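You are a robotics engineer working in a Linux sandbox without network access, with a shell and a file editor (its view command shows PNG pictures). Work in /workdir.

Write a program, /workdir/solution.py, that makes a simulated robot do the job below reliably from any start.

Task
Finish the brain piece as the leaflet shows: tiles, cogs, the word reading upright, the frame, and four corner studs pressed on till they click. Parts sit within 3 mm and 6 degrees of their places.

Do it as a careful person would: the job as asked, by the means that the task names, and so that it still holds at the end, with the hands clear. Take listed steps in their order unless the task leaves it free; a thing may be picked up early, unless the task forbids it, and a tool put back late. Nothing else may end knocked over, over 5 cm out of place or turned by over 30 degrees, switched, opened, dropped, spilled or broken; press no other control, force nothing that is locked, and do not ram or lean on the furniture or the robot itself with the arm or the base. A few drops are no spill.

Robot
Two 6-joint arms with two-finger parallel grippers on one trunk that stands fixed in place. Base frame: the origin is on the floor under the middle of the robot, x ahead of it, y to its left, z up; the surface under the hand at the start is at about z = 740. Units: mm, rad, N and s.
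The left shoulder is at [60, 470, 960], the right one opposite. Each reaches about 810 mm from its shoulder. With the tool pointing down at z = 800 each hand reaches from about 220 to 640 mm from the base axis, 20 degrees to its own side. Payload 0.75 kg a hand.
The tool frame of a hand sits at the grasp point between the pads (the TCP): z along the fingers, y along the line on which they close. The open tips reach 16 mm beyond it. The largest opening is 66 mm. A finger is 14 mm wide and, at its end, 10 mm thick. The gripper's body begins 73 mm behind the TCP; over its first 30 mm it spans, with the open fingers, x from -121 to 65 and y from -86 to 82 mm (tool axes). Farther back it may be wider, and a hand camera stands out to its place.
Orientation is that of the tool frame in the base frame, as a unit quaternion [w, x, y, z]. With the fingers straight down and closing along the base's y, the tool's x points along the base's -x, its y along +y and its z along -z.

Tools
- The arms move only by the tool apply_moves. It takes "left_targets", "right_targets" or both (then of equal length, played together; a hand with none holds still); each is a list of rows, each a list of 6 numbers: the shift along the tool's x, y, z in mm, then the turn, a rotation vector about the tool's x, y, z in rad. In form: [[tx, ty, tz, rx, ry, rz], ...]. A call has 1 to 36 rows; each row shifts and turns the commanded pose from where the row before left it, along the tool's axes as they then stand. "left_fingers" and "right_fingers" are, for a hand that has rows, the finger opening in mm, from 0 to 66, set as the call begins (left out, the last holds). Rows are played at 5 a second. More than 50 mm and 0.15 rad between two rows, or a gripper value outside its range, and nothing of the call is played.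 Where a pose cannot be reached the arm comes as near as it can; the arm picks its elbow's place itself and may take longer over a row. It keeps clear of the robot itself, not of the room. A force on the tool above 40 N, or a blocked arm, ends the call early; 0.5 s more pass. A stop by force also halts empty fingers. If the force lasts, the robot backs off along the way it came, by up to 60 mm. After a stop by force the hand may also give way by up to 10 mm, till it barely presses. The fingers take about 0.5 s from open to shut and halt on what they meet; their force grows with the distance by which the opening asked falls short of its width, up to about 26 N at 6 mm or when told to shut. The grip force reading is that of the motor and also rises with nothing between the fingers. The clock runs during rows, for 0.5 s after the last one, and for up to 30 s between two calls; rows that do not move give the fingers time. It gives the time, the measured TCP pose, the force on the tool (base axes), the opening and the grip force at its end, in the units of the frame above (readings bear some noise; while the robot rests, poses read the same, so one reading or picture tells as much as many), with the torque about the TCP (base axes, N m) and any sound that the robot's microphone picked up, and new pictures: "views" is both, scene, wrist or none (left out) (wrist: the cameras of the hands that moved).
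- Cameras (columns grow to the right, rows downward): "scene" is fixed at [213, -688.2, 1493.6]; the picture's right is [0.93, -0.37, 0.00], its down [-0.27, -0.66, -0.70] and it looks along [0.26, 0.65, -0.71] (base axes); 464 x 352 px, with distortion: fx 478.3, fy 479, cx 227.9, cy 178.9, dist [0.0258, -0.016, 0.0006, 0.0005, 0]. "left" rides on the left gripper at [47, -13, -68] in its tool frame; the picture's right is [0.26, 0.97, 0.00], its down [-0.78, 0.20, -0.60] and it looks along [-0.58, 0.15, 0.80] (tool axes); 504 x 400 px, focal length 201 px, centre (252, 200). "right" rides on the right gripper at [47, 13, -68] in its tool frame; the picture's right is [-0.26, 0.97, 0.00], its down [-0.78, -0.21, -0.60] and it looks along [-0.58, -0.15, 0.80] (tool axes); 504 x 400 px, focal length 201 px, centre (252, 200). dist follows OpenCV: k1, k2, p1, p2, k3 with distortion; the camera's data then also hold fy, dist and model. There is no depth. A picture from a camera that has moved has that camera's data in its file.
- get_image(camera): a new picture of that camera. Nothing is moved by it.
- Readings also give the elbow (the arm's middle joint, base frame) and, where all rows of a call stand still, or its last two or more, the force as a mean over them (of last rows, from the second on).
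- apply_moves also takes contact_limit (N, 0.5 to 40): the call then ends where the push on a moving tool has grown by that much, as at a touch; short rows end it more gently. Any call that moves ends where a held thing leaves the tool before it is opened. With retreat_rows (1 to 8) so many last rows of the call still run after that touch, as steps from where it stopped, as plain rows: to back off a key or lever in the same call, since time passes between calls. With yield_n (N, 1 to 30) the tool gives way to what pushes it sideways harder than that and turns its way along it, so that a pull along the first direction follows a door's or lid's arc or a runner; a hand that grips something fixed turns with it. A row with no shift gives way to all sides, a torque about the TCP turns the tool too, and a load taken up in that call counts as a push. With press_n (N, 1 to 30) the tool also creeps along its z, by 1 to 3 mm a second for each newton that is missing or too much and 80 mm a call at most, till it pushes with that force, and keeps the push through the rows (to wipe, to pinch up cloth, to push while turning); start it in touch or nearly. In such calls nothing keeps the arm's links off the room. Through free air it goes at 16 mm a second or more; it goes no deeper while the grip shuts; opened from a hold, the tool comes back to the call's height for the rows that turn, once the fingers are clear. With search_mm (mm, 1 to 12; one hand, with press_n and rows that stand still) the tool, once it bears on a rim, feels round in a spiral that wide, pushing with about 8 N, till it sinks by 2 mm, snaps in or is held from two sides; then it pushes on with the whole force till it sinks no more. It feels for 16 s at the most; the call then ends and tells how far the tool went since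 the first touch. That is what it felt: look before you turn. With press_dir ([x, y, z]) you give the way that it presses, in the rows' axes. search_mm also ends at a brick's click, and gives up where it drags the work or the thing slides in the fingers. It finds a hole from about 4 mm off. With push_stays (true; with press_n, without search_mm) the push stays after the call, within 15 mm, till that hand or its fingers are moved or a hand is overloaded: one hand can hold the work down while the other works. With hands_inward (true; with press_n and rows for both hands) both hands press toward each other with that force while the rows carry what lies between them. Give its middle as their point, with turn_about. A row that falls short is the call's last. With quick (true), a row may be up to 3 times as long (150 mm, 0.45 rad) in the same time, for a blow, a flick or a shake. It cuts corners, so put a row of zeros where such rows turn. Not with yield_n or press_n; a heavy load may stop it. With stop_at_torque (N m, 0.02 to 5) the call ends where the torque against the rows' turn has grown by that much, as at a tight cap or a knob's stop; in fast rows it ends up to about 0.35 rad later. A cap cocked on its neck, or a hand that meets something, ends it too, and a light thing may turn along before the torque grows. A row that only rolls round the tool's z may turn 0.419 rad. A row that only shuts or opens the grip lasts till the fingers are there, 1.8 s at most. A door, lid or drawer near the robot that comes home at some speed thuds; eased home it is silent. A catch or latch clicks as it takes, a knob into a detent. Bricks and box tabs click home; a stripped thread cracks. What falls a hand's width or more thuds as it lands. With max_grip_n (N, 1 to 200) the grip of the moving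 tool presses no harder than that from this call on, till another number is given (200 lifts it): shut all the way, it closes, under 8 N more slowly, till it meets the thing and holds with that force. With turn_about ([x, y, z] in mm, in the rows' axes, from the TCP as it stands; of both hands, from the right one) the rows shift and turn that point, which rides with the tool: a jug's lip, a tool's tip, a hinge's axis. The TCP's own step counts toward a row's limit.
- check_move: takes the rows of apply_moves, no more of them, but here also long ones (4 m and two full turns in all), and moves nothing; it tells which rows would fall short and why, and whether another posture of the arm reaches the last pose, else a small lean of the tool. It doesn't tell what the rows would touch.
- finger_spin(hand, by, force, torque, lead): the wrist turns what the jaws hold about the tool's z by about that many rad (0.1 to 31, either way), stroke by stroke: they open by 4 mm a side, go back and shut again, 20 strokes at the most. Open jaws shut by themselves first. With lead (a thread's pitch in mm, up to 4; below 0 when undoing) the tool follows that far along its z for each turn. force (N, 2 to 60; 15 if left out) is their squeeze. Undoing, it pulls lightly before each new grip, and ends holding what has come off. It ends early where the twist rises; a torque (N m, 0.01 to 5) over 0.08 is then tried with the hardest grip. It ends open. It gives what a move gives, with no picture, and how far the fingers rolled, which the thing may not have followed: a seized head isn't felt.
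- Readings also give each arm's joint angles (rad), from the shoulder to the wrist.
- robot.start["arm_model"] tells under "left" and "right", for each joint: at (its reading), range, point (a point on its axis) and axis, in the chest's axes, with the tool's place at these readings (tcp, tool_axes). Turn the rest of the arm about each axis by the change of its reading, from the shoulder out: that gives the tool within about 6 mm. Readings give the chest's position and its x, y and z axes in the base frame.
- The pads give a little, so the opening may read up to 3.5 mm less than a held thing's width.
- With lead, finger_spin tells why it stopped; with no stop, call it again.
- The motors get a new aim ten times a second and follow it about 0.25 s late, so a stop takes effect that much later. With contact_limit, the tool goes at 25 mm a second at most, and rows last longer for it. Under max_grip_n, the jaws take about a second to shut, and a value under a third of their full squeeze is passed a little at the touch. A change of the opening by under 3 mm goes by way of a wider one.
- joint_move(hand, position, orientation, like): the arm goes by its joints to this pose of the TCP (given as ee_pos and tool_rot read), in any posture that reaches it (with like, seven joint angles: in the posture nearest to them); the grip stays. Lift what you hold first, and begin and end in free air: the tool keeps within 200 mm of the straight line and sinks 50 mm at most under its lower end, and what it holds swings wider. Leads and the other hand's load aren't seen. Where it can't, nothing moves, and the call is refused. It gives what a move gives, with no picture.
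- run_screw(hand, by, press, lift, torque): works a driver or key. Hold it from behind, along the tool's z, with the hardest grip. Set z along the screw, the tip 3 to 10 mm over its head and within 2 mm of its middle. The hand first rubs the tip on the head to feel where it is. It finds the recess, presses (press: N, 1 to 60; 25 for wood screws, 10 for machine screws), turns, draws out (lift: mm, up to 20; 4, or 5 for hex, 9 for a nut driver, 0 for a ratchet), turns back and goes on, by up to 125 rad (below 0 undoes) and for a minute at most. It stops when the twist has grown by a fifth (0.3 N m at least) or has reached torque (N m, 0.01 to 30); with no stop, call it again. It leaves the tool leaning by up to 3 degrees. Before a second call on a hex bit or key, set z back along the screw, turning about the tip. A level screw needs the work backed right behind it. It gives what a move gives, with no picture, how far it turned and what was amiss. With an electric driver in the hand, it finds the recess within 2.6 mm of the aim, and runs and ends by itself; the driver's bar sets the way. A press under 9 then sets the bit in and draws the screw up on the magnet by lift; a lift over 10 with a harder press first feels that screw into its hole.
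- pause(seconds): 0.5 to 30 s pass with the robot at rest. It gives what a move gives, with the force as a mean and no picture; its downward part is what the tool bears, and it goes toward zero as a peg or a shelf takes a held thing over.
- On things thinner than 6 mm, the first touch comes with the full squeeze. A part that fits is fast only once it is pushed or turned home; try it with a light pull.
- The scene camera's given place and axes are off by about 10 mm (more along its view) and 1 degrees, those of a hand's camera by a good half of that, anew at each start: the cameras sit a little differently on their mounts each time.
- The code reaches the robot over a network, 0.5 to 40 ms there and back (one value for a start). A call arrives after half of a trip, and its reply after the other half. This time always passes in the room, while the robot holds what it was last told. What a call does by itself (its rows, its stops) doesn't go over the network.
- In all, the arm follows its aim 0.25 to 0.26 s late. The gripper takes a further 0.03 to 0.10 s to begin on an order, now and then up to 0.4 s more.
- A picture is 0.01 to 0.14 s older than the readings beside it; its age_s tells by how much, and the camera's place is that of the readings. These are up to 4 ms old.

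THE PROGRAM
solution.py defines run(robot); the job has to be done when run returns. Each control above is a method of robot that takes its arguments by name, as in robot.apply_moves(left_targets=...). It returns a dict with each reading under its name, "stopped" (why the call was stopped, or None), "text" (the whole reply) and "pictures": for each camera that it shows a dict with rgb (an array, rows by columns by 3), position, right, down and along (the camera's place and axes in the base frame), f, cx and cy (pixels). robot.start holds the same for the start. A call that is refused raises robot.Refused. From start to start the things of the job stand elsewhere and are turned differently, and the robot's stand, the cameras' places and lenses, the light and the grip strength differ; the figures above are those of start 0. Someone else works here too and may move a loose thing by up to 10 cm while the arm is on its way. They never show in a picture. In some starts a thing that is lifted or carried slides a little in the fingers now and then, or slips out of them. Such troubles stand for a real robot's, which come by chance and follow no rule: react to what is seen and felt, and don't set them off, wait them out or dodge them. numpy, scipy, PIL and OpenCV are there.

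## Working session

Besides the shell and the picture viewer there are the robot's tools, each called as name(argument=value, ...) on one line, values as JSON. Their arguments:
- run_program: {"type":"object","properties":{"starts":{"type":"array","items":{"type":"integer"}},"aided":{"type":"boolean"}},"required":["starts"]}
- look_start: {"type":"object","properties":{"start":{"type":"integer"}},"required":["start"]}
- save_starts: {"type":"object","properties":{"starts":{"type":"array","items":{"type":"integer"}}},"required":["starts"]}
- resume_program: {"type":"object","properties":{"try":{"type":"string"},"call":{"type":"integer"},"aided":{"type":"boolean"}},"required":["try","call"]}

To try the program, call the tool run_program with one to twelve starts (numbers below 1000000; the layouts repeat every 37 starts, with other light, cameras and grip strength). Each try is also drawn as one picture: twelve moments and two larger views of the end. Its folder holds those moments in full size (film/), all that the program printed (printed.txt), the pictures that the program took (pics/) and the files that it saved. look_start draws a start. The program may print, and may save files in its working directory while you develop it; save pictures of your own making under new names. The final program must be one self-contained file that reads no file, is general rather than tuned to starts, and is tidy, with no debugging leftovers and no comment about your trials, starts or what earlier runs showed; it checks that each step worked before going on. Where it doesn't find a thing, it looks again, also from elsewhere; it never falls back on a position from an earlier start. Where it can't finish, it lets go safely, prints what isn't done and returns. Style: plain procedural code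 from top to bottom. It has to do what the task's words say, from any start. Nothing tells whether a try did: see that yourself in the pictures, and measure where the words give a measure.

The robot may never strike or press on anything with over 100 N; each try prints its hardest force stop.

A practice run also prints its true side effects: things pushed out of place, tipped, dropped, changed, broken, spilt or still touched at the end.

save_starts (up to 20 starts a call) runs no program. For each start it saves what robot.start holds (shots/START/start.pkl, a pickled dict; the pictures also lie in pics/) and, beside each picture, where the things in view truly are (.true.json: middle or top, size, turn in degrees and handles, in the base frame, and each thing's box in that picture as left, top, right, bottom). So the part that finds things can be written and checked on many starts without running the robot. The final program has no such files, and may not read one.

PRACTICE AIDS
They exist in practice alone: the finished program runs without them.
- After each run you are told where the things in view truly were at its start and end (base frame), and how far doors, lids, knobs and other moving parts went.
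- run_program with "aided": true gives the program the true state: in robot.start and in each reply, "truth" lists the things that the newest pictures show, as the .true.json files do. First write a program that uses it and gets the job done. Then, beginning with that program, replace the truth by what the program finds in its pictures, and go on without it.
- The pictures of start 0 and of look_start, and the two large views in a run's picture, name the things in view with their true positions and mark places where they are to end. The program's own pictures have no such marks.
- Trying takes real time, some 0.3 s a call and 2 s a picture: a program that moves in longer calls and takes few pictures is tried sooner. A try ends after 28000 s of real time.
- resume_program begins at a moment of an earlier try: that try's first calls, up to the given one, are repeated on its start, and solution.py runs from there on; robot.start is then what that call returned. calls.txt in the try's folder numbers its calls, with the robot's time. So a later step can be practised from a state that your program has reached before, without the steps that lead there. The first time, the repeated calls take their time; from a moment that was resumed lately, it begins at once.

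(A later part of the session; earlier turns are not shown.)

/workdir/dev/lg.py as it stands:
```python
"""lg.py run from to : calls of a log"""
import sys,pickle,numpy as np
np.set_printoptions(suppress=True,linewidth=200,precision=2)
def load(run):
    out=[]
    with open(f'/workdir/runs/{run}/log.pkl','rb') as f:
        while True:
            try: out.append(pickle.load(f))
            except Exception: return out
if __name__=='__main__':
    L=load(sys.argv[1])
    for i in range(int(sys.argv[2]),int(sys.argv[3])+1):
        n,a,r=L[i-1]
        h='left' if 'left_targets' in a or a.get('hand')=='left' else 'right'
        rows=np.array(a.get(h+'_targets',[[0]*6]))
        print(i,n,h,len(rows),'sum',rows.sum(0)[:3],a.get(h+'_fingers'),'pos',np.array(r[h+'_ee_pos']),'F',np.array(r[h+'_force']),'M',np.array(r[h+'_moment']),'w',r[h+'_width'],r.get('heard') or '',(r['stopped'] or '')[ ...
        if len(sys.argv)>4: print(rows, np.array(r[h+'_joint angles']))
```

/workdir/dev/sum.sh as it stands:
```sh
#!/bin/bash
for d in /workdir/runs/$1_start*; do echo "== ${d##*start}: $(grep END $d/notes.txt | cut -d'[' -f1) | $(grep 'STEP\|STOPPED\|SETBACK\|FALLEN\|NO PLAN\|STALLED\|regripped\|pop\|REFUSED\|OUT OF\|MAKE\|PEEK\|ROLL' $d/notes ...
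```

run_program(starts=[34,42,33,50,51,52,53,54,55,56,57,58], aided=true)

```text
start 34: the program ran to its end; ended at 835 s after 567 calls; force stops 3, the hardest at 40 N; side effects: none; picture: runs/026_start34/film.png
truly, at the start (base frame, mm): mounted brain panel middle [452.0, -50.0, 764.0], turned -90.0 degrees; teal flower tile middle [572.0, 257.0, 754.0], turned -153.0 degrees; red flower tile middle [443.0, -210.0, 754.0], turned 110.0 degrees; large cog middle [369.0, 228.0, 750.0], turned -152.0 degrees; small cog middle [488.0, -261.0, 750.0], turned -103.0 degrees; word block middle [577.0, 94.0, 753.0], turned -176.0 degrees; teal frame bar middle [522.0, 395.0, 749.0], turned -171.0 degrees; red frame bar middle [554.0, -285.0, 755.0], turned -99.0 degrees; teal frame bar middle [472.0, 300.0, 755.0], turned 0.0 degrees; red frame bar middle [615.0, -295.0, 755.0], turned -90.0 degrees; corner stud middle [417.0, 154.0, 754.0], turned 175.0 degrees; corner stud middle [313.0, 67.0, 748.0], turned 87.0 degrees; corner stud middle [295.0, -301.0, 748.0], turned 58.0 degrees; corner stud middle [612.0, -154.0, 754.0], turned -99.0 degrees; gray project board middle [492.0, -50.0, 743.0], turned -90.0 degrees; brain piece leaflet middle [762.0, -50.0, 873.0], turned -90.0 degrees
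truly, at the end (base frame, mm): mounted brain panel middle [458.0, -45.0, 764.0], turned -90.0 degrees; teal flower tile middle [502.0, -82.0, 761.0], turned 91.0 degrees; red flower tile middle [436.0, -85.0, 761.0], turned -180.0 degrees; large cog middle [411.0, 2.0, 765.0], turned -149.0 degrees; small cog middle [454.0, 10.0, 765.0], turned -99.0 degrees; word block middle [401.0, -67.0, 758.0], turned -90.0 degrees; teal frame bar middle [458.0, -132.0, 765.0], turned 0.0 degrees; red frame bar middle [370.0, -45.0, 765.0], turned -90.0 degrees; teal frame bar middle [458.0, 43.0, 765.0], turned 0.0 degrees; red frame bar middle [547.0, -44.0, 765.0], turned -90.0 degrees; corner stud middle [546.0, 44.0, 782.0], turned 175.0 degrees; corner stud middle [370.0, 43.0, 782.0], turned 58.0 degrees; corner stud middle [371.0, -133.0, 782.0], turned 73.0 degrees; corner stud middle [547.0, -132.0, 782.0], turned -98.0 degrees
The left arm was stopped: stopped in row 1 (left hand): the force on the tool passed its limit at 40 N (the readings are from after the stop); the commanded pose is now the measured one
The left arm was stopped: stopped in row 7 (left hand): the force on the tool passed its limit at 40 N (the readings are from after the stop); the commanded pose is now the measured one
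The right arm was stopped: stopped in row 5 (right hand): the force on the tool passed its limit at 40 N (the readings are from after the stop); the commanded pose is now the measured one

start 42: the program ran to its end; ended at 982 s after 639 calls; force stops 0; side effects: none; picture: runs/026_start42/film.png
truly, at the start (base frame, mm): mounted brain panel middle [452.0, -50.0, 764.0], turned -90.0 degrees; teal flower tile middle [575.0, 71.0, 754.0], turned -78.0 degrees; red flower tile middle [497.0, -258.0, 754.0], turned 142.0 degrees; large cog middle [343.0, 279.0, 750.0], turned -143.0 degrees; small cog middle [299.0, -51.0, 744.0], turned 1.0 degrees; word block middle [516.0, 123.0, 753.0], turned -7.0 degrees; teal frame bar middle [506.0, 245.0, 755.0], turned -4.0 degrees; red frame bar middle [557.0, -295.0, 755.0], turned -90.0 degrees; teal frame bar middle [540.0, 322.0, 755.0], turned -177.0 degrees; red frame bar middle [615.0, -295.0, 755.0], turned -90.0 degrees; corner stud middle [431.0, -183.0, 754.0], turned -61.0 degrees; corner stud middle [435.0, 156.0, 754.0], turned -46.0 degrees; corner stud middle [325.0, -260.0, 751.0], turned 60.0 degrees; corner stud middle [456.0, -250.0, 754.0], turned 84.0 degrees; gray project board middle [492.0, -50.0, 743.0], turned -90.0 degrees
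truly, at the end (base frame, mm): mounted brain panel middle [460.0, -50.0, 764.0], turned -91.0 degrees; teal flower tile middle [502.0, -88.0, 761.0], turned 179.0 degrees; red flower tile middle [436.0, -90.0, 761.0], turned 179.0 degrees; large cog middle [413.0, -3.0, 765.0], turned -132.0 degrees; small cog middle [457.0, 4.0, 765.0], turned 13.0 degrees; word block middle [402.0, -71.0, 758.0], turned -91.0 degrees; teal frame bar middle [461.0, 38.0, 765.0], turned -1.0 degrees; red frame bar middle [371.0, -49.0, 765.0], turned -91.0 degrees; teal frame bar middle [458.0, -139.0, 765.0], turned -1.0 degrees; red frame bar middle [548.0, -52.0, 765.0], turned -91.0 degrees; corner stud middle [549.0, 36.0, 782.0], turned -167.0 degrees; corner stud middle [373.0, 39.0, 782.0], turned -106.0 degrees; corner stud middle [370.0, -137.0, 782.0], turned 103.0 degrees; corner stud middle [546.0, -140.0, 782.0], turned 84.0 degrees

start 33: the program ran to its end; ended at 858 s after 569 calls; force stops 0; side effects: none; picture: runs/026_start33/film.png
truly, at the start (base frame, mm): mounted brain panel middle [402.0, 0.0, 764.0], turned -90.0 degrees; teal flower tile middle [470.0, 173.0, 754.0], turned -92.0 degrees; red flower tile middle [531.0, 111.0, 754.0], turned 100.0 degrees; large cog middle [482.0, 422.0, 744.0], turned -163.0 degrees; small cog middle [361.0, -224.0, 750.0], turned 68.0 degrees; word block middle [580.0, -184.0, 753.0], turned 97.0 degrees; teal frame bar middle [545.0, 280.0, 755.0], turned -169.0 degrees; red frame bar middle [507.0, -245.0, 755.0], turned -90.0 degrees; teal frame bar middle [422.0, 350.0, 755.0], turned 0.0 degrees; red frame bar middle [610.0, -315.0, 754.0], turned -130.0 degrees; corner stud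 middle [267.0, 205.0, 748.0], turned -129.0 degrees; corner stud middle [541.0, -92.0, 754.0], turned -31.0 degrees; corner stud middle [332.0, -305.0, 754.0], turned 172.0 degrees; corner stud middle [440.0, -250.0, 754.0], turned -70.0 degrees; gray project board middle [442.0, 0.0, 743.0], turned -90.0 degrees
truly, at the end (base frame, mm): mounted brain panel middle [406.0, 2.0, 764.0], turned -92.0 degrees; teal flower tile middle [447.0, -37.0, 761.0], turned 178.0 degrees; red flower tile middle [382.0, -38.0, 761.0], turned 88.0 degrees; large cog middle [361.0, 50.0, 765.0], turned -137.0 degrees; small cog middle [404.0, 57.0, 765.0], turned 81.0 degrees; word block middle [348.0, -18.0, 758.0], turned -92.0 degrees; teal frame bar middle [409.0, 90.0, 765.0], turned -2.0 degrees; red frame bar middle [318.0, 5.0, 765.0], turned -92.0 degrees; teal frame bar middle [403.0, -87.0, 765.0], turned 178.0 degrees; red frame bar middle [494.0, -2.0, 765.0], turned -92.0 degrees; corner stud middle [321.0, 92.0, 782.0], turned 124.0 degrees; corner stud middle [497.0, 87.0, 782.0], turned 42.0 degrees; corner stud middle [316.0, -83.0, 782.0], turned -42.0 degrees; red t-shirt middle [412.0, -750.0, 742.0]

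start 50: the program ran to its end; ended at 872 s after 555 calls; force stops 0; side effects: none; picture: runs/026_start50/film.png
truly, at the start (base frame, mm): mounted brain panel middle [452.0, -50.0, 764.0], turned -90.0 degrees; teal flower tile middle [334.0, 149.0, 754.0], turned 3.0 degrees; red flower tile middle [603.0, -45.0, 754.0], turned -43.0 degrees; large cog middle [518.0, 147.0, 750.0], turned -37.0 degrees; small cog middle [593.0, -119.0, 750.0], turned 3.0 degrees; word block middle [313.0, -137.0, 747.0], turned 103.0 degrees; teal frame bar middle [423.0, 241.0, 755.0], turned -4.0 degrees; red frame bar middle [436.0, -345.0, 755.0], turned 179.0 degrees; teal frame bar middle [512.0, 368.0, 753.0], turned 47.0 degrees; red frame bar middle [691.0, -325.0, 753.0], turned -12.0 degrees; corner stud middle [584.0, 117.0, 754.0], turned -162.0 degrees; corner stud middle [631.0, 92.0, 754.0], turned 88.0 degrees; corner stud middle [370.0, -283.0, 754.0], turned 85.0 degrees; corner stud middle [527.0, -203.0, 754.0], turned -72.0 degrees; gray project board middle [492.0, -50.0, 743.0], turned -90.0 degrees
truly, at the end (base frame, mm): mounted brain panel middle [461.0, -52.0, 764.0], turned -90.0 degrees; teal flower tile middle [504.0, -89.0, 761.0], turned 0.0 degrees; red flower tile middle [438.0, -92.0, 761.0], turned -91.0 degrees; large cog middle [414.0, -5.0, 765.0], turned -36.0 degrees; small cog middle [457.0, 3.0, 765.0], turned 29.0 degrees; word block middle [404.0, -74.0, 758.0], turned -90.0 degrees; teal frame bar middle [461.0, 36.0, 765.0], turned 0.0 degrees; red frame bar middle [372.0, -51.0, 765.0], turned -90.0 degrees; teal frame bar middle [460.0, -140.0, 765.0], turned 180.0 degrees; red frame bar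 middle [549.0, -52.0, 765.0], turned 90.0 degrees; corner stud middle [374.0, 37.0, 782.0], turned 152.0 degrees; corner stud middle [373.0, -139.0, 782.0], turned -27.0 degrees

start 51: the program ran to its end; ended at 933 s after 602 calls; force stops 0; side effects: none; picture: runs/026_start51/film.png
truly, at the start (base frame, mm): mounted brain panel middle [452.0, 100.0, 764.0], turned -90.0 degrees; teal flower tile middle [319.0, 356.0, 748.0], turned -11.0 degrees; red flower tile middle [506.0, -136.0, 754.0], turned 179.0 degrees; large cog middle [561.0, 271.0, 750.0], turned 78.0 degrees; small cog middle [321.0, -175.0, 748.0], turned -43.0 degrees; word block middle [611.0, 145.0, 753.0], turned 175.0 degrees; teal frame bar middle [472.0, 395.0, 755.0], turned 0.0 degrees; red frame bar middle [557.0, -145.0, 755.0], turned -90.0 degrees; teal frame bar middle [505.0, 461.0, 755.0], turned -4.0 degrees; red frame bar middle [615.0, -145.0, 755.0], turned -90.0 degrees; corner stud middle [312.0, 212.0, 748.0], turned -80.0 degrees; corner stud middle [581.0, 76.0, 754.0], turned 111.0 degrees; corner stud middle [431.0, -187.0, 754.0], turned 27.0 degrees; corner stud middle [381.0, -80.0, 754.0], turned 43.0 degrees; gray project board middle [492.0, 100.0, 743.0], turned -90.0 degrees
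truly, at the end (base frame, mm): mounted brain panel middle [459.0, 99.0, 764.0], turned -90.0 degrees; teal flower tile middle [502.0, 62.0, 761.0], turned -180.0 degrees; large cog middle [412.0, 146.0, 765.0], turned 73.0 degrees; small cog middle [454.0, 154.0, 765.0], turned 96.0 degrees; teal frame bar middle [458.0, 187.0, 765.0], turned -180.0 degrees; red frame bar middle [370.0, 98.0, 765.0], turned -90.0 degrees; teal frame bar middle [459.0, 10.0, 765.0], turned 0.0 degrees; red frame bar middle [547.0, 99.0, 765.0], turned -90.0 degrees; corner stud middle [371.0, 186.0, 782.0], turned -126.0 degrees; corner stud middle [547.0, 187.0, 782.0], turned 81.0 degrees; corner stud middle [547.0, 11.0, 782.0], turned 148.0 degrees; red t-shirt middle [462.0, -650.0, 742.0]; gray project board middle [492.0, 100.0, 743.0], turned -90.0 degrees

start 52: the program ran to its end; ended at 1079 s after 695 calls; force stops 0; side effects: none; picture: runs/026_start52/film.png
truly, at the start (base frame, mm): mounted brain panel middle [502.0, 0.0, 764.0], turned -90.0 degrees; teal flower tile middle [343.0, 2.0, 748.0], turned 100.0 degrees; red flower tile middle [548.0, -190.0, 754.0], turned -91.0 degrees; large cog middle [569.0, 216.0, 750.0], turned 171.0 degrees; small cog middle [377.0, -256.0, 749.0], turned 113.0 degrees; word block middle [722.0, -323.0, 751.0], turned 26.0 degrees; teal frame bar middle [470.0, 288.0, 755.0], turned -172.0 degrees; red frame bar middle [607.0, -245.0, 755.0], turned -90.0 degrees; teal frame bar middle [524.0, 444.0, 752.0], turned 149.0 degrees; red frame bar middle [665.0, -245.0, 755.0], turned -90.0 degrees; corner stud middle [644.0, 97.0, 754.0], turned 76.0 degrees; corner stud middle [628.0, -83.0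, 754.0], turned -119.0 degrees; corner stud middle [440.0, -260.0, 754.0], turned -52.0 degrees; corner stud middle [383.0, -142.0, 754.0], turned 146.0 degrees; red t-shirt middle [512.0, -750.0, 742.0]; gray project board middle [542.0, 0.0, 743.0], turned -90.0 degrees
truly, at the end (base frame, mm): mounted brain panel middle [507.0, 5.0, 764.0], turned -90.0 degrees; teal flower tile middle [550.0, -32.0, 761.0], turned 0.0 degrees; red flower tile middle [484.0, -36.0, 761.0], turned 0.0 degrees; large cog middle [460.0, 52.0, 765.0], turned 168.0 degrees; small cog middle [503.0, 60.0, 765.0], turned -19.0 degrees; word block middle [449.0, -17.0, 758.0], turned -90.0 degrees; teal frame bar middle [506.0, 94.0, 765.0], turned -180.0 degrees; red frame bar middle [418.0, 4.0, 765.0], turned -90.0 degrees; teal frame bar middle [507.0, -83.0, 765.0], turned 0.0 degrees; red frame bar middle [594.0, 5.0, 765.0], turned -90.0 degrees; corner stud middle [418.0, 93.0, 782.0], turned -43.0 degrees; corner stud middle [419.0, -83.0, 782.0], turned 155.0 degrees; corner stud middle [595.0, -83.0, 782.0], turned -141.0 degrees; corner stud middle [594.0, 93.0, 782.0], turned 177.0 degrees

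start 53: the program ran to its end; ended at 830 s after 553 calls; force stops 0; side effects: none; picture: runs/026_start53/film.png
truly, at the start (base frame, mm): mounted brain panel middle [414.0, 25.0, 764.0], turned -178.0 degrees; teal flower tile middle [602.0, 176.0, 754.0], turned -120.0 degrees; red flower tile middle [340.0, -192.0, 754.0], turned 21.0 degrees; large cog middle [538.0, 385.0, 744.0], turned 82.0 degrees; small cog middle [479.0, -376.0, 750.0], turned -148.0 degrees; word block middle [630.0, 18.0, 753.0], turned 71.0 degrees; teal frame bar middle [472.0, 245.0, 755.0], turned 0.0 degrees; red frame bar middle [557.0, -295.0, 755.0], turned -90.0 degrees; teal frame bar middle [472.0, 300.0, 755.0], turned 0.0 degrees; red frame bar middle [615.0, -295.0, 755.0], turned -90.0 degrees; corner stud middle [565.0, 78.0, 754.0], turned 19.0 degrees; corner stud middle [318.0, 223.0, 748.0], turned 124.0 degrees; corner stud middle [390.0, -323.0, 754.0], turned -179.0 degrees; corner stud middle [303.0, -129.0, 748.0], turned 109.0 degrees; gray project board middle [492.0, -50.0, 743.0], turned -90.0 degrees
truly, at the end (base frame, mm): mounted brain panel middle [415.0, 24.0, 764.0], turned -177.0 degrees; teal flower tile middle [380.0, -20.0, 761.0], turned -177.0 degrees; red flower tile middle [374.0, 46.0, 761.0], turned 93.0 degrees; large cog middle [460.0, 73.0, 765.0], turned 65.0 degrees; small cog middle [470.0, 30.0, 765.0], turned -115.0 degrees; word block middle [391.0, 80.0, 758.0], turned -178.0 degrees; teal frame bar middle [504.0, 28.0, 765.0], turned -87.0 degrees; red frame bar middle [411.0, 112.0, 765.0], turned -177.0 degrees; teal frame bar middle [327.0, 20.0, 765.0], turned -87.0 degrees; red frame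 bar middle [419.0, -64.0, 765.0], turned -177.0 degrees; corner stud middle [499.0, 116.0, 782.0], turned 22.0 degrees; corner stud middle [323.0, 108.0, 782.0], turned 66.0 degrees; corner stud middle [331.0, -68.0, 782.0], turned -161.0 degrees; corner stud middle [507.0, -60.0, 782.0], turned 97.0 degrees

start 54: the program ran to its end; ended at 891 s after 563 calls; force stops 0; side effects: none; picture: runs/026_start54/film.png
truly, at the start (base frame, mm): mounted brain panel middle [402.0, 0.0, 764.0], turned -90.0 degrees; teal flower tile middle [304.0, 390.0, 754.0], turned -179.0 degrees; red flower tile middle [393.0, -324.0, 754.0], turned 99.0 degrees; large cog middle [260.0, 285.0, 748.0], turned 153.0 degrees; small cog middle [250.0, 36.0, 744.0], turned 168.0 degrees; word block middle [291.0, -179.0, 753.0], turned 37.0 degrees; teal frame bar middle [553.0, 311.0, 755.0], turned -137.0 degrees; red frame bar middle [507.0, -245.0, 755.0], turned -90.0 degrees; teal frame bar middle [477.0, 454.0, 749.0], turned 0.0 degrees; red frame bar middle [565.0, -245.0, 755.0], turned -90.0 degrees; corner stud middle [380.0, 240.0, 754.0], turned -4.0 degrees; corner stud middle [428.0, 332.0, 754.0], turned 29.0 degrees; corner stud middle [699.0, -274.0, 748.0], turned -88.0 degrees; corner stud middle [345.0, -154.0, 754.0], turned 86.0 degrees; gray project board middle [442.0, 0.0, 743.0], turned -90.0 degrees; brain piece leaflet middle [712.0, 0.0, 873.0], turned -90.0 degrees
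truly, at the end (base frame, mm): mounted brain panel middle [408.0, -3.0, 764.0], turned -91.0 degrees; teal flower tile middle [450.0, -41.0, 761.0], turned -90.0 degrees; red flower tile middle [384.0, -43.0, 761.0], turned 179.0 degrees; large cog middle [361.0, 44.0, 765.0], turned 121.0 degrees; small cog middle [404.0, 52.0, 765.0], turned 149.0 degrees; word block middle [350.0, -24.0, 758.0], turned -91.0 degrees; teal frame bar middle [408.0, 85.0, 765.0], turned -1.0 degrees; red frame bar middle [319.0, -2.0, 765.0], turned -91.0 degrees; teal frame bar middle [406.0, -91.0, 765.0], turned 179.0 degrees; red frame bar middle [495.0, -4.0, 765.0], turned -91.0 degrees; corner stud middle [321.0, 86.0, 782.0], turned -19.0 degrees; corner stud middle [497.0, 84.0, 782.0], turned -2.0 degrees; corner stud middle [495.0, -92.0, 782.0], turned -74.0 degrees; corner stud middle [319.0, -90.0, 782.0], turned 85.0 degrees; red t-shirt middle [412.0, -750.0, 742.0]
The right arm was stopped: stopped in row 10 (right hand): the held thing left the tool; the commanded pose is now the measured one

start 55: the program ran to its end; ended at 926 s after 621 calls; force stops 0; side effects: none; picture: runs/026_start55/film.png
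truly, at the start (base frame, mm): mounted brain panel middle [393.0, 25.0, 764.0], turned 179.0 degrees; teal flower tile middle [333.0, 154.0, 754.0], turned -32.0 degrees; red flower tile middle [296.0, -267.0, 748.0], turned -18.0 degrees; large cog middle [510.0, 349.0, 748.0], turned -81.0 degrees; small cog middle [325.0, -128.0, 750.0], turned -140.0 degrees; word block middle [577.0, -108.0, 753.0], turned 95.0 degrees; teal frame bar middle [497.0, 276.0, 755.0], turned 173.0 degrees; red frame bar middle [455.0, -382.0, 755.0], turned 8.0 degrees; teal frame bar middle [632.0, 151.0, 755.0], turned 87.0 degrees; red frame bar middle [610.0, -300.0, 755.0], turned -90.0 degrees; corner stud middle [564.0, 167.0, 754.0], turned -154.0 degrees; corner stud middle [608.0, -169.0, 754.0], turned 71.0 degrees; corner stud middle [362.0, -184.0, 754.0], turned -39.0 degrees; corner stud middle [407.0, -302.0, 754.0], turned -150.0 degrees; gray project board middle [488.0, -54.0, 743.0], turned -90.0 degrees
truly, at the end (base frame, mm): mounted brain panel middle [395.0, 24.0, 764.0], turned 179.0 degrees; teal flower tile middle [357.0, -18.0, 761.0], turned -91.0 degrees; red flower tile middle [354.0, 47.0, 761.0], turned -1.0 degrees; large cog middle [442.0, 70.0, 765.0], turned -159.0 degrees; small cog middle [450.0, 27.0, 765.0], turned 103.0 degrees; word block middle [373.0, 82.0, 758.0], turned 179.0 degrees; teal frame bar middle [307.0, 25.0, 765.0], turned 89.0 degrees; red frame bar middle [393.0, -64.0, 765.0], turned -1.0 degrees; teal frame bar middle [483.0, 23.0, 765.0], turned 89.0 degrees; red frame bar middle [397.0, 112.0, 765.0], turned -1.0 degrees; corner stud middle [484.0, 111.0, 782.0], turned -169.0 degrees; corner stud middle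 [482.0, -65.0, 782.0], turned 72.0 degrees; corner stud middle [308.0, 113.0, 782.0], turned 6.0 degrees; corner stud middle [306.0, -63.0, 782.0], turned -107.0 degrees

start 56: the program ran to its end; ended at 809 s after 534 calls; force stops 0; side effects: none; picture: runs/026_start56/film.png
truly, at the start (base frame, mm): mounted brain panel middle [502.0, -50.0, 764.0], turned -90.0 degrees; teal flower tile middle [351.0, 144.0, 748.0], turned 58.0 degrees; red flower tile middle [454.0, -197.0, 754.0], turned 50.0 degrees; large cog middle [574.0, 129.0, 750.0], turned 83.0 degrees; small cog middle [380.0, -223.0, 750.0], turned 98.0 degrees; word block middle [470.0, 114.0, 753.0], turned -123.0 degrees; teal frame bar middle [522.0, 245.0, 755.0], turned 0.0 degrees; red frame bar middle [589.0, -373.0, 755.0], turned -97.0 degrees; teal frame bar middle [568.0, 301.0, 755.0], turned -171.0 degrees; red frame bar middle [726.0, -363.0, 754.0], turned -26.0 degrees; corner stud middle [681.0, 201.0, 754.0], turned 156.0 degrees; corner stud middle [385.0, 82.0, 754.0], turned -131.0 degrees; corner stud middle [367.0, -328.0, 748.0], turned -68.0 degrees; corner stud middle [488.0, -314.0, 754.0], turned 118.0 degrees; gray project board middle [542.0, -50.0, 743.0], turned -90.0 degrees
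truly, at the end (base frame, mm): mounted brain panel middle [506.0, -50.0, 764.0], turned -90.0 degrees; teal flower tile middle [548.0, -87.0, 761.0], turned 0.0 degrees; red flower tile middle [482.0, -90.0, 761.0], turned 0.0 degrees; word block middle [448.0, -71.0, 758.0], turned -90.0 degrees; teal frame bar middle [506.0, 39.0, 765.0], turned 0.0 degrees; red frame bar middle [417.0, -49.0, 765.0], turned -90.0 degrees; teal frame bar middle [505.0, -138.0, 765.0], turned 0.0 degrees; red frame bar middle [594.0, -50.0, 765.0], turned 90.0 degrees; corner stud middle [595.0, 38.0, 782.0], turned 142.0 degrees; corner stud middle [593.0, -138.0, 782.0], turned -37.0 degrees; corner stud middle [417.0, -137.0, 782.0], turned 149.0 degrees

start 57: the program ran to its end; ended at 841 s after 563 calls; force stops 0; side effects: none; picture: runs/026_start57/film.png
truly, at the start (base frame, mm): mounted brain panel middle [402.0, 0.0, 764.0], turned -90.0 degrees; teal flower tile middle [496.0, 236.0, 754.0], turned -26.0 degrees; red flower tile middle [270.0, -99.0, 751.0], turned -121.0 degrees; large cog middle [266.0, 162.0, 748.0], turned 13.0 degrees; small cog middle [576.0, 32.0, 750.0], turned 41.0 degrees; word block middle [490.0, 168.0, 753.0], turned 5.0 degrees; teal frame bar middle [422.0, 295.0, 755.0], turned 0.0 degrees; red frame bar middle [471.0, -330.0, 755.0], turned -99.0 degrees; teal frame bar middle [499.0, 367.0, 755.0], turned -7.0 degrees; red frame bar middle [565.0, -245.0, 755.0], turned -90.0 degrees; corner stud middle [381.0, 166.0, 754.0], turned 0.0 degrees; corner stud middle [417.0, 241.0, 754.0], turned -36.0 degrees; corner stud middle [528.0, -26.0, 754.0], turned 81.0 degrees; corner stud middle [637.0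, -285.0, 748.0], turned -44.0 degrees; gray project board middle [442.0, 0.0, 743.0], turned -90.0 degrees; brain piece leaflet middle [712.0, 0.0, 873.0], turned -90.0 degrees
truly, at the end (base frame, mm): mounted brain panel middle [405.0, 2.0, 764.0], turned -89.0 degrees; teal flower tile middle [449.0, -35.0, 761.0], turned -89.0 degrees; red flower tile middle [383.0, -39.0, 761.0], turned -89.0 degrees; large cog middle [357.0, 47.0, 765.0], turned -9.0 degrees; small cog middle [400.0, 56.0, 765.0], turned 15.0 degrees; word block middle [348.0, -21.0, 758.0], turned -89.0 degrees; teal frame bar middle [404.0, 90.0, 765.0], turned -179.0 degrees; red frame bar middle [494.0, 4.0, 765.0], turned -89.0 degrees; teal frame bar middle [406.0, -86.0, 765.0], turned -179.0 degrees; red frame bar middle [317.0, 0.0, 765.0], turned -89.0 degrees; corner stud middle [316.0, 88.0, 782.0], turned -69.0 degrees; corner stud middle [319.0, -88.0, 782.0], turned -80.0 degrees; red t-shirt middle [412.0, -750.0, 742.0]

start 58: the program ran to its end; ended at 850 s after 548 calls; force stops 0; side effects: none; picture: runs/026_start58/film.png
truly, at the start (base frame, mm): mounted brain panel middle [452.0, 50.0, 764.0], turned -90.0 degrees; teal flower tile middle [310.0, 181.0, 748.0], turned -42.0 degrees; red flower tile middle [462.0, -107.0, 754.0], turned 169.0 degrees; large cog middle [311.0, 15.0, 748.0], turned 5.0 degrees; small cog middle [599.0, -91.0, 750.0], turned -9.0 degrees; word block middle [610.0, -6.0, 753.0], turned 152.0 degrees; teal frame bar middle [508.0, 266.0, 755.0], turned -60.0 degrees; red frame bar middle [557.0, -195.0, 755.0], turned -90.0 degrees; teal frame bar middle [395.0, 356.0, 755.0], turned 83.0 degrees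; red frame bar middle [661.0, -271.0, 754.0], turned -129.0 degrees; corner stud middle [628.0, 239.0, 754.0], turned 52.0 degrees; corner stud middle [465.0, 403.0, 754.0], turned -179.0 degrees; corner stud middle [506.0, -259.0, 754.0], turned 151.0 degrees; corner stud middle [395.0, -211.0, 754.0], turned -83.0 degrees; gray project board middle [492.0, 50.0, 743.0], turned -90.0 degrees
truly, at the end (base frame, mm): mounted brain panel middle [456.0, 50.0, 764.0], turned -90.0 degrees; teal flower tile middle [499.0, 12.0, 761.0], turned 90.0 degrees; red flower tile middle [433.0, 9.0, 761.0], turned 180.0 degrees; small cog middle [452.0, 105.0, 765.0], turned 19.0 degrees; teal frame bar middle [456.0, 138.0, 765.0], turned 180.0 degrees; red frame bar middle [368.0, 50.0, 765.0], turned -90.0 degrees; teal frame bar middle [455.0, -38.0, 765.0], turned -180.0 degrees; red frame bar middle [544.0, 50.0, 765.0], turned -90.0 degrees; corner stud middle [544.0, 137.0, 782.0], turned 150.0 degrees; corner stud middle [544.0, -39.0, 782.0], turned 166.0 degrees; red t-shirt middle [462.0, -700.0, 742.0]
```

```bash
cd /workdir; dev/sum.sh 026
```

```text
== 33: 569|858|1077 END 13  | 
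== 34: 567|835|1069 END 13  | [4]208:STOP; 210:STOP; [8]420:STOP; 
== 42: 639|982|1243 END 13  | [1]88:S1; 90:S2; 
== 50: 555|872|1076 END 13  | [11]470:S1; 472:S2; 
== 51: 602|933|1175 END 13  | [2]116:STALLED; [4]188:S1; 190:S2; [9]463:S1; [10]511:STALLED; 
== 52: 695|1078|1384 END 13  | [4]231:MAKE ROOM True; [8]476:S1; [12]684:STALLED; 
== 53: 553|830|1050 END 13  | [5]236:OUT OF REACH False; 236:FALLEN [471.9  242.9; 236:S1; 
== 54: 563|891|1079 END 13  | [6]287:SLIP; 287:FALLEN [340.63 139.5; 287:S1; 292:S2; 
== 55: 621|926|1207 END 13  | 
== 56: 534|810|1024 END 13  | 
== 57: 563|840|1043 END 13  | 
== 58: 548|850|1058 END 13  | [11]465:S1; 467:S2; 
```

View /workdir/runs/026_start51/film.png

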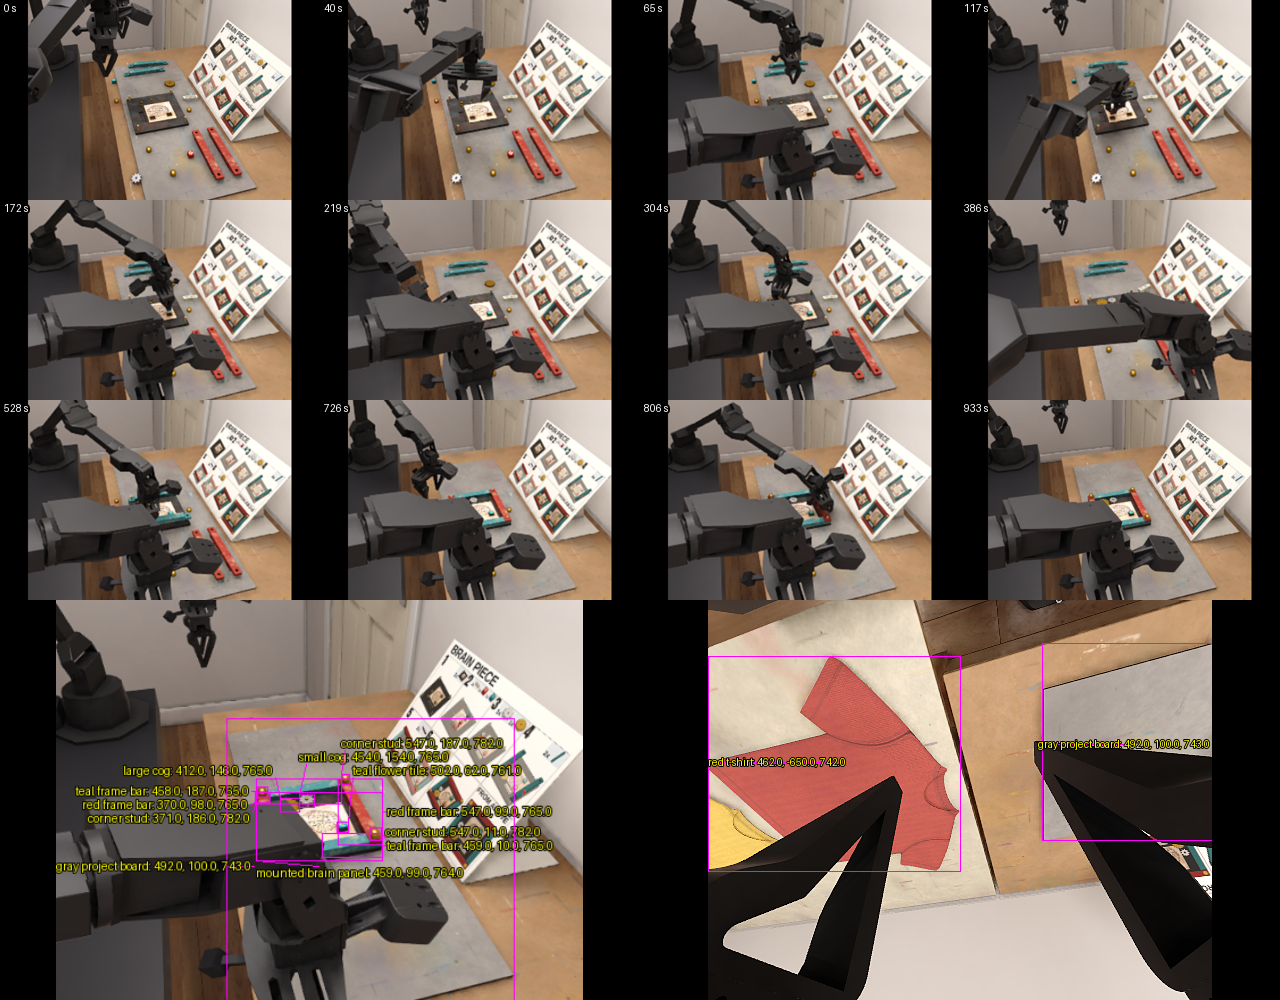

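```bash
cd /workdir; awk -F'|' '$1>=200 && $1<=212' runs/026_start34/notes.txt | cut -c1-150;  awk -F'|' '$1>=416 && $1<=422' runs/026_start34/notes.txt | cut -c1-150; python3 dev/lg.py 026_start34 207 210 | cut -c1-200; python3 dev/lg.py 026_start34 419 420 | cut -c1-200
```

```text
200|329|421     lower 4.7 push 0.2 [1.38 0.03] 0.07 [-0.99  2.91 -1.7   0.06 -0.16  0.02] tilt 0.6
201|329|422     lower 4.7 push 0.2 [0.56 0.69] -0.02 [-0.37  2.93  0.29  0.   -0.47  0.01] tilt 0.7
202|330|423     lower 1.8 push -0.9 [-1.29  0.32] -0.11 [-0.68  2.23  0.82  0.11 -0.46  0.1 ] tilt 0.8
203|331|424     lower -1.0 push 0.2 [-0.34  0.29] -0.09 [-0.39  2.91 -1.4   0.08 -0.2   0.04] tilt 0.9
205|333|426   closed w 59.2 of 60.0 [ 0.72  0.21 -1.98] 26.8
206|335|429   held 0.98 n 82 w 59.2 [-0.06  0.34 -0.04] [-0.07  0.24  0.24]
206|335|429   travel left 0 [382.31 -71.21 804.39]
208|343|438 STOPPED stopped in row 1 (left hand): the force on the tool passed its limit at 40 N (the readings are from after the stop); the commanded
208|343|438 ASTRAY left [ -58.66   -7.58   12.63   28.41 -348.76  570.07]
208|343|438   held 0.85 n 82 w 59.2 [ 0.63 -0.15 -0.05] [-0.01 -0.22 -0.1 ]
208|343|438   panel 0.97 n 193 [-0.53  0.1  -0.55] [0.08 0.17 0.06] [450.27 -48.42]
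209|344|439   travel left 0 [381.92 -70.92 804.28]
210|346|442 STOPPED stopped in row 7 (left hand): the force on the tool passed its limit at 40 N (the readings are from after the stop); the commanded
210|346|442 ASTRAY left [ -27.46   16.53   48.94    5.94 -307.15  344.49]
210|346|442   held 0.90 n 82 w 59.2 [-0.12  0.24  0.51] [ 0.1  -0.   -0.36]
210|346|442   panel 0.98 n 233 [-0.05 -0.2  -0.8 ] [0.01 0.06 0.08] [450.28 -48.45]
211|347|444   travel left 0 [382.14 -71.08 803.95]
212|350|447   held 1.00 n 82 w 59.2 [ 0.07  0.03 -0.12] [ 0.24  0.01 -0.32]
212|350|447   panel 0.98 n 134 [-0.02 -0.1  -0.38] [-0.08  0.14 -0.12] [450.23 -48.57]
212|350|447     lower 31.7 push 0.1 [0.09 2.07] -0.12 [ 0.51  2.88  1.42  0.14 -0.45  0.01] tilt 0.5
416|631|813   held 0.91 n 116 w 22.8 [0.27 0.14 0.01] [ 0.06 -0.17  0.21]
416|631|813   close 0.95 n 53 [0.47 0.06 0.3 ]
416|631|813   left 9.4 tilt 3.3 [1.85 0.02 3.68]
416|631|813     feel 1.8 0.020 [ 0.34  2.67 -2.79 -3.25  5.22  5.19]
417|634|817     lower 5.5 push 1.6 [-1.05 -1.63] -0.02 [0.86 3.43 2.94 0.02 0.02 0.05] tilt 3.3
418|635|819     lower 5.5 push 4.1 [-1.05 -1.63] -0.02 [0.5  4.93 1.17 0.23 0.09 0.08] tilt 3.3
419|636|821   held 0.86 n 117 w 22.8 [ 0.15 -0.06 -0.08] [-0.01  0.01 -0.09]
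419|636|821   close 0.95 n 54 [0.14 0.16 0.04]
419|636|821   left 9.5 tilt 3.3 [1.86 0.17 3.67]
419|636|821     feel -1.8 0.022 [-5.78  0.3  -2.47 -1.46  6.12 -1.24]
420|637|823 STOPPED stopped in row 5 (right hand): the force on the tool passed its limit at 40 N (the readings are from after the stop); the commande
420|637|823     lower 5.6 push -2.2 [-1.22 -1.57] -0.19 [ 0.08  1.12  1.95  0.06 -0.14  0.01] tilt 3.3
421|638|824     lower 5.7 push -3.3 [-1.1  -1.64] -0.35 [ 0.52  0.43 -1.63  0.    0.36  0.03] tilt 3.3
422|639|826     lower 5.8 push -0.1 [-1.31 -1.52] -0.26 [ 0.03  2.41 -0.32 -0.04 -0.42 -0.04] tilt 3.3
207 apply_moves left 36 sum [ 28.8  118.02  10.99] None pos [383.5   1.  803.9] F [ 14.6 -32.6  -5.8] M [0.29 0.22 0.26] w 59.2  
208 apply_moves left 13 sum [-46.09  65.8    1.83] None pos [383.8   0.6 803.7] F [-9.9 20.6 -0.5] M [-0.34 -0.21 -0.25] w 59.2  stopped in row 1 (left hand): the force on the tool passed i
209 joint_move left 1 sum [0 0 0] None pos [382.6   3.1 804.1] F [-4.1  9.4  1. ] M [-0.38 -0.25 -0.19] w 59.2  
210 apply_moves left 16 sum [-40.09  71.91 -15.08] None pos [380.7 -26.3 828.4] F [ 1.1 -3.5  2.5] M [ 0.18 -0.01  0.06] w 59.2  stopped in row 7 (left hand): the force on the tool passed i
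419 apply_moves right 2 sum [0. 0. 0.] None pos [ 544.1 -101.1  783.6] F [-11.4  -9.2   7. ] M [ 0.   -0.2   0.05] w 22.8  
420 apply_moves right 12 sum [ 2.93 -1.88 -1.9 ] None pos [ 544.5 -101.   783.5] F [14.7  9.3  2.4] M [-0.12  0.09  0.04] w 22.8  stopped in row 5 (right hand): the force on the tool passed 
```

```bash
cd /workdir; ls; ls src dev; wc -l src/*.py; cat dev/build.sh; cat src/90_main.py
```

```text
__pycache__
dev
pics
runs
shots
solution.py
src
start0
dev:
G.pkl
__pycache__
a.png
an1.py
an2.py
an3.py
an4.py
b.png
b1.py
b2.py
ba.py
base.py
body.pkl
build.sh
c.png
c1.py
c2.py
c3.py
c4.py
c5.py
core.py
cover.py
d1.py
d2.py
d3.py
e1.py
e2.py
e3.py
e4.py
e5.py
final.py
fing.py
fing2.py
fz.py
j10.py
j11.py
j12.py
j13.py
j14.py
j15.py
j16.py
j2.py
j3.py
j4.py
j5.py
j6.py
j7.py
j8.py
j9.py
jl.py
k1.py
k2.py
k3.py
k4.py
k4a.txt
k4b.txt
k5.py
k6.py
k6.txt
k7.py
kin.py
lay0.png
lay1.png
lg.py
lines.pkl
m_scene0.png
m_scene1.png
m_scene2.png
mem.txt
mont.py
only.py
oor.py
p1.py
p1a.txt
p1b.txt
p2.py
p3.py
panelfit.py
plot.py
plotlay.py
r1.py
r2.py
rect0.py
res.py
resume.py
resume_tpl.py
rolltest.py
show.py
sn.py
src_v1
src_v2
src_v3
src_v4
st1.py
st2.py
sub.py
sum.sh
t1.py
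t2.py
t3.py
t30.py
t40.py
t41.py
t42.py
t43.py
t44.py
t45.py
t46.py
trk0.py
truth0.pkl
truth_tab.py
truth_tab.txt
v_left.png
v_right.png
v_scene.png
wrap.py
x1.py
x2.py
x3.py
x4.py
x5.py
x6.py
x7.py
x8.py
zoom.py
zstat.py

src:
10_geometry.py
20_arm.py
30_shapes.py
35_parts.py
40_fit.py
50_calib.py
55_survey.py
60_detect.py
65_recognise.py
70_plan.py
75_hand.py
90_main.py
    95 src/10_geometry.py
   298 src/20_arm.py
   122 src/30_shapes.py
    90 src/35_parts.py
   220 src/40_fit.py
   135 src/50_calib.py
    59 src/55_survey.py
   166 src/60_detect.py
   101 src/65_recognise.py
   274 src/70_plan.py
   420 src/75_hand.py
   124 src/90_main.py
  2104 total
#!/bin/bash
# usage: build.sh [extra files...]  -> solution.py with debug wrapper ; build.sh final -> clean file
cd /workdir; cat src/*.py | grep -v '#DBG' > dev/final.py; (cat src/*.py; echo 'note = snap = keep = checkpoint = lambda *a: None; CALLS = [0]') > dev/core.py
if [ "$1" = final ]; then cp dev/final.py solution.py; else cat src/*.py dev/wrap.py "$@" > solution.py; fi
python3 -m py_compile solution.py dev/core.py
# ---------------------------------------------------------------- the job

MOST_ROUNDS = 20


def first_look(job):
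    """Calibrates both arms and maps the table; False if the panel or the furniture isn't found."""
    views = {}
    for hand in HANDS:
        move(job, hand, [mirrored(hand, *REST)])
        reset_aim(job, hand)
    for hand in HANDS:
        views[hand] = survey(job, hand)
        job[hand]["lens"] = views[hand][0]
        if not measure_fingers(job, hand, views[hand]):
            return False
        learn_arm(job, hand, [views[hand][i] for i in (2, 3, 1, 4, 5, 0)])
    for hand in HANDS:
        if "panel" in job:
            learn_arm(job, hand, panel_views(job, hand))
        note("KEYS", hand, len(job[hand]["keys"]))  #DBG
        if len(job[hand]["keys"]) < 3:
            return False
        balance_colours(job, hand, views[hand])
    keep("survey0.pkl", [{k: v for k, v in view.items() if k != "rgb"} for view in views["left"] + views["right"]])  #DBG
    found = find_furniture(job, views["left"] + views["right"])
    detect(job, views["left"] + views["right"])
    note("SURVEY", found, job["panel"][:2, 3], yaw_of(job["panel"]) / DEG, [(t["kind"]["name"], "%.2f" % t["score"], *t["pose"][:2, 3].astype(int).tolist()) for t in job["loose"]])  #DBG
    return found


def look_again(job):
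    """Finds the panel and the loose parts anew."""
    for hand in HANDS:
        park(job, hand)
    job["surveys"] += 1
    views = survey(job, "left") + survey(job, "right")
    keep("survey%d.pkl" % job["surveys"], [{k: v for k, v in view.items() if k != "rgb"} for view in views])  #DBG
    for pair in (views[2:4], views[9:11], views[5:7], views[12:14]):
        if find_panel(job, pair) is not None:
            break
    detect(job, views)
    note("SURVEY", job["panel"][:2, 3], yaw_of(job["panel"]) / DEG, [(t["kind"]["name"], "%.2f" % t["score"], *t["pose"][:2, 3].astype(int).tolist()) for t in job["loose"]])  #DBG


def take_from_list(job, name, goal):
    """The spotted part of this kind that lies nearest to the goal, or None."""
    alike = [thing for thing in job["loose"] if thing["kind"]["name"] == name]
    nearest = min(alike, key=lambda thing: np.linalg.norm(thing["pose"][:2, 3] - goal[:2, 3]), default=None)
    job["loose"] = [thing for thing in job["loose"] if thing is not nearest]
    return nearest


def make_room(job):
    """Moves aside those studs that would be hard to get at once the frame stands."""
    frame = [{"kind": job["kinds"][name], "pose": job["panel"] @ place} for name, place in STEPS if "bar" in name]
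    for thing in [thing for thing in job["loose"] if thing["kind"]["name"] == "stud"]:
        later = plan_move(dict(job, placed=job["placed"] + frame), thing, STEPS[-1][1])
        near = np.abs(carry(inverse(job["panel"]), thing["pose"][:3, 3])).max() < 170
        if near and (not later or later["rough"]) and inspect(job, thing):
            plan = plan_move(job, thing, None)
            note("  MAKE ROOM", bool(plan))  #DBG
            hold = plan and pick(job, thing, plan)
            if hold:
                thing.update(set_down(job, hold, plan["put"]))


def do_step(job, name, place):
    """Fetches a part of this kind and seats it in its place; False if that fails again and again."""
    thing = None
    job.update(setbacks=0, missed=[], clicked=False)
    for _ in range(MOST_ROUNDS):
        thing = thing or take_from_list(job, name, job["panel"] @ place)
        if not thing:
            look_again(job)
            continue
        spotted = dict(thing)
        plan = (thing.pop("measured", False) or inspect(job, thing)) and plan_move(job, thing, place)
        if plan: note("  plan", plan["hand"], "final", plan["final"], "gap", plan["gap"], "rough", plan["rough"], "tip %.0f" % (tilt_of(plan["place"]) / DEG), "lean %.0f %.0f" % (180 - tilt_of(thing["pose"] @ plan["grasp"]) / DEG, 180 - tilt_of(plan["put"]) / DEG), "reach %.0f %.0f" % (wrist_reach(plan["hand"], thing["pose"] @ plan["grasp"]), wrist_reach(plan["hand"], plan["put"])), plan["put"][:3, 3])  #DBG
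        if plan is None: note("  NO PLAN"); keep("noplan%d.pkl" % CALLS[0], ({k: v for k, v in job.items() if k not in ("robot", "reply")}, thing, place))  #DBG
        hold, seated = plan and pick(job, thing, plan), False
        if not plan:
            job["missed"].append(spotted)
            thing, job["loose"] = None, []
        elif hold and not plan["final"]:
            thing = set_down(job, hold, plan["put"])
            continue
        elif hold and insert(job, hold, plan["place"], plan["put"] @ hold["pose"]):
            thing = {"kind": hold["kind"], "pose": held_pose(job, hold)}
            if "bar" in name or "cog" in name:
                bear(job, hold["hand"], np.zeros(6))
            let_go(job, hold["hand"], plan["width"] + (14 if name == "stud" else 5))
            seated = check_seat(job, thing, place)
        elif hold:
            thing = put_aside(job, hold)
            if hold["panel"] is None:
                thing, job["loose"] = None, []
        if job["clicked"] if name == "stud" else seated:
            job["placed"].append({"kind": job["kinds"][name], "pose": job["panel"] @ place})
            return True
        job["setbacks"] += 1
        note("  SETBACK", job["setbacks"])  #DBG
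    return False


def run(robot):
    robot = Logged(robot)  #DBG
    job = start_job(robot)
    ready = False
    while not ready and job["surveys"] < 4:
        ready = first_look(job)
        job["surveys"] += not ready
    if ready:
        for name, place in STEPS:
            note("STEP", len(job["placed"]), name); checkpoint(job, len(job["placed"]))  #DBG
            if not do_step(job, name, place):
                break
            if name == "word":
                make_room(job)
        for hand in HANDS:
            park(job, hand)
    for name, _ in STEPS[len(job["placed"]):]:
        print("Not done:", name)
    note("END", len(job["placed"]), *(np.round(job[hand]["band"] * 1e3).tolist() for hand in HANDS), [job[hand]["drag"] for hand in HANDS])  #DBG
```

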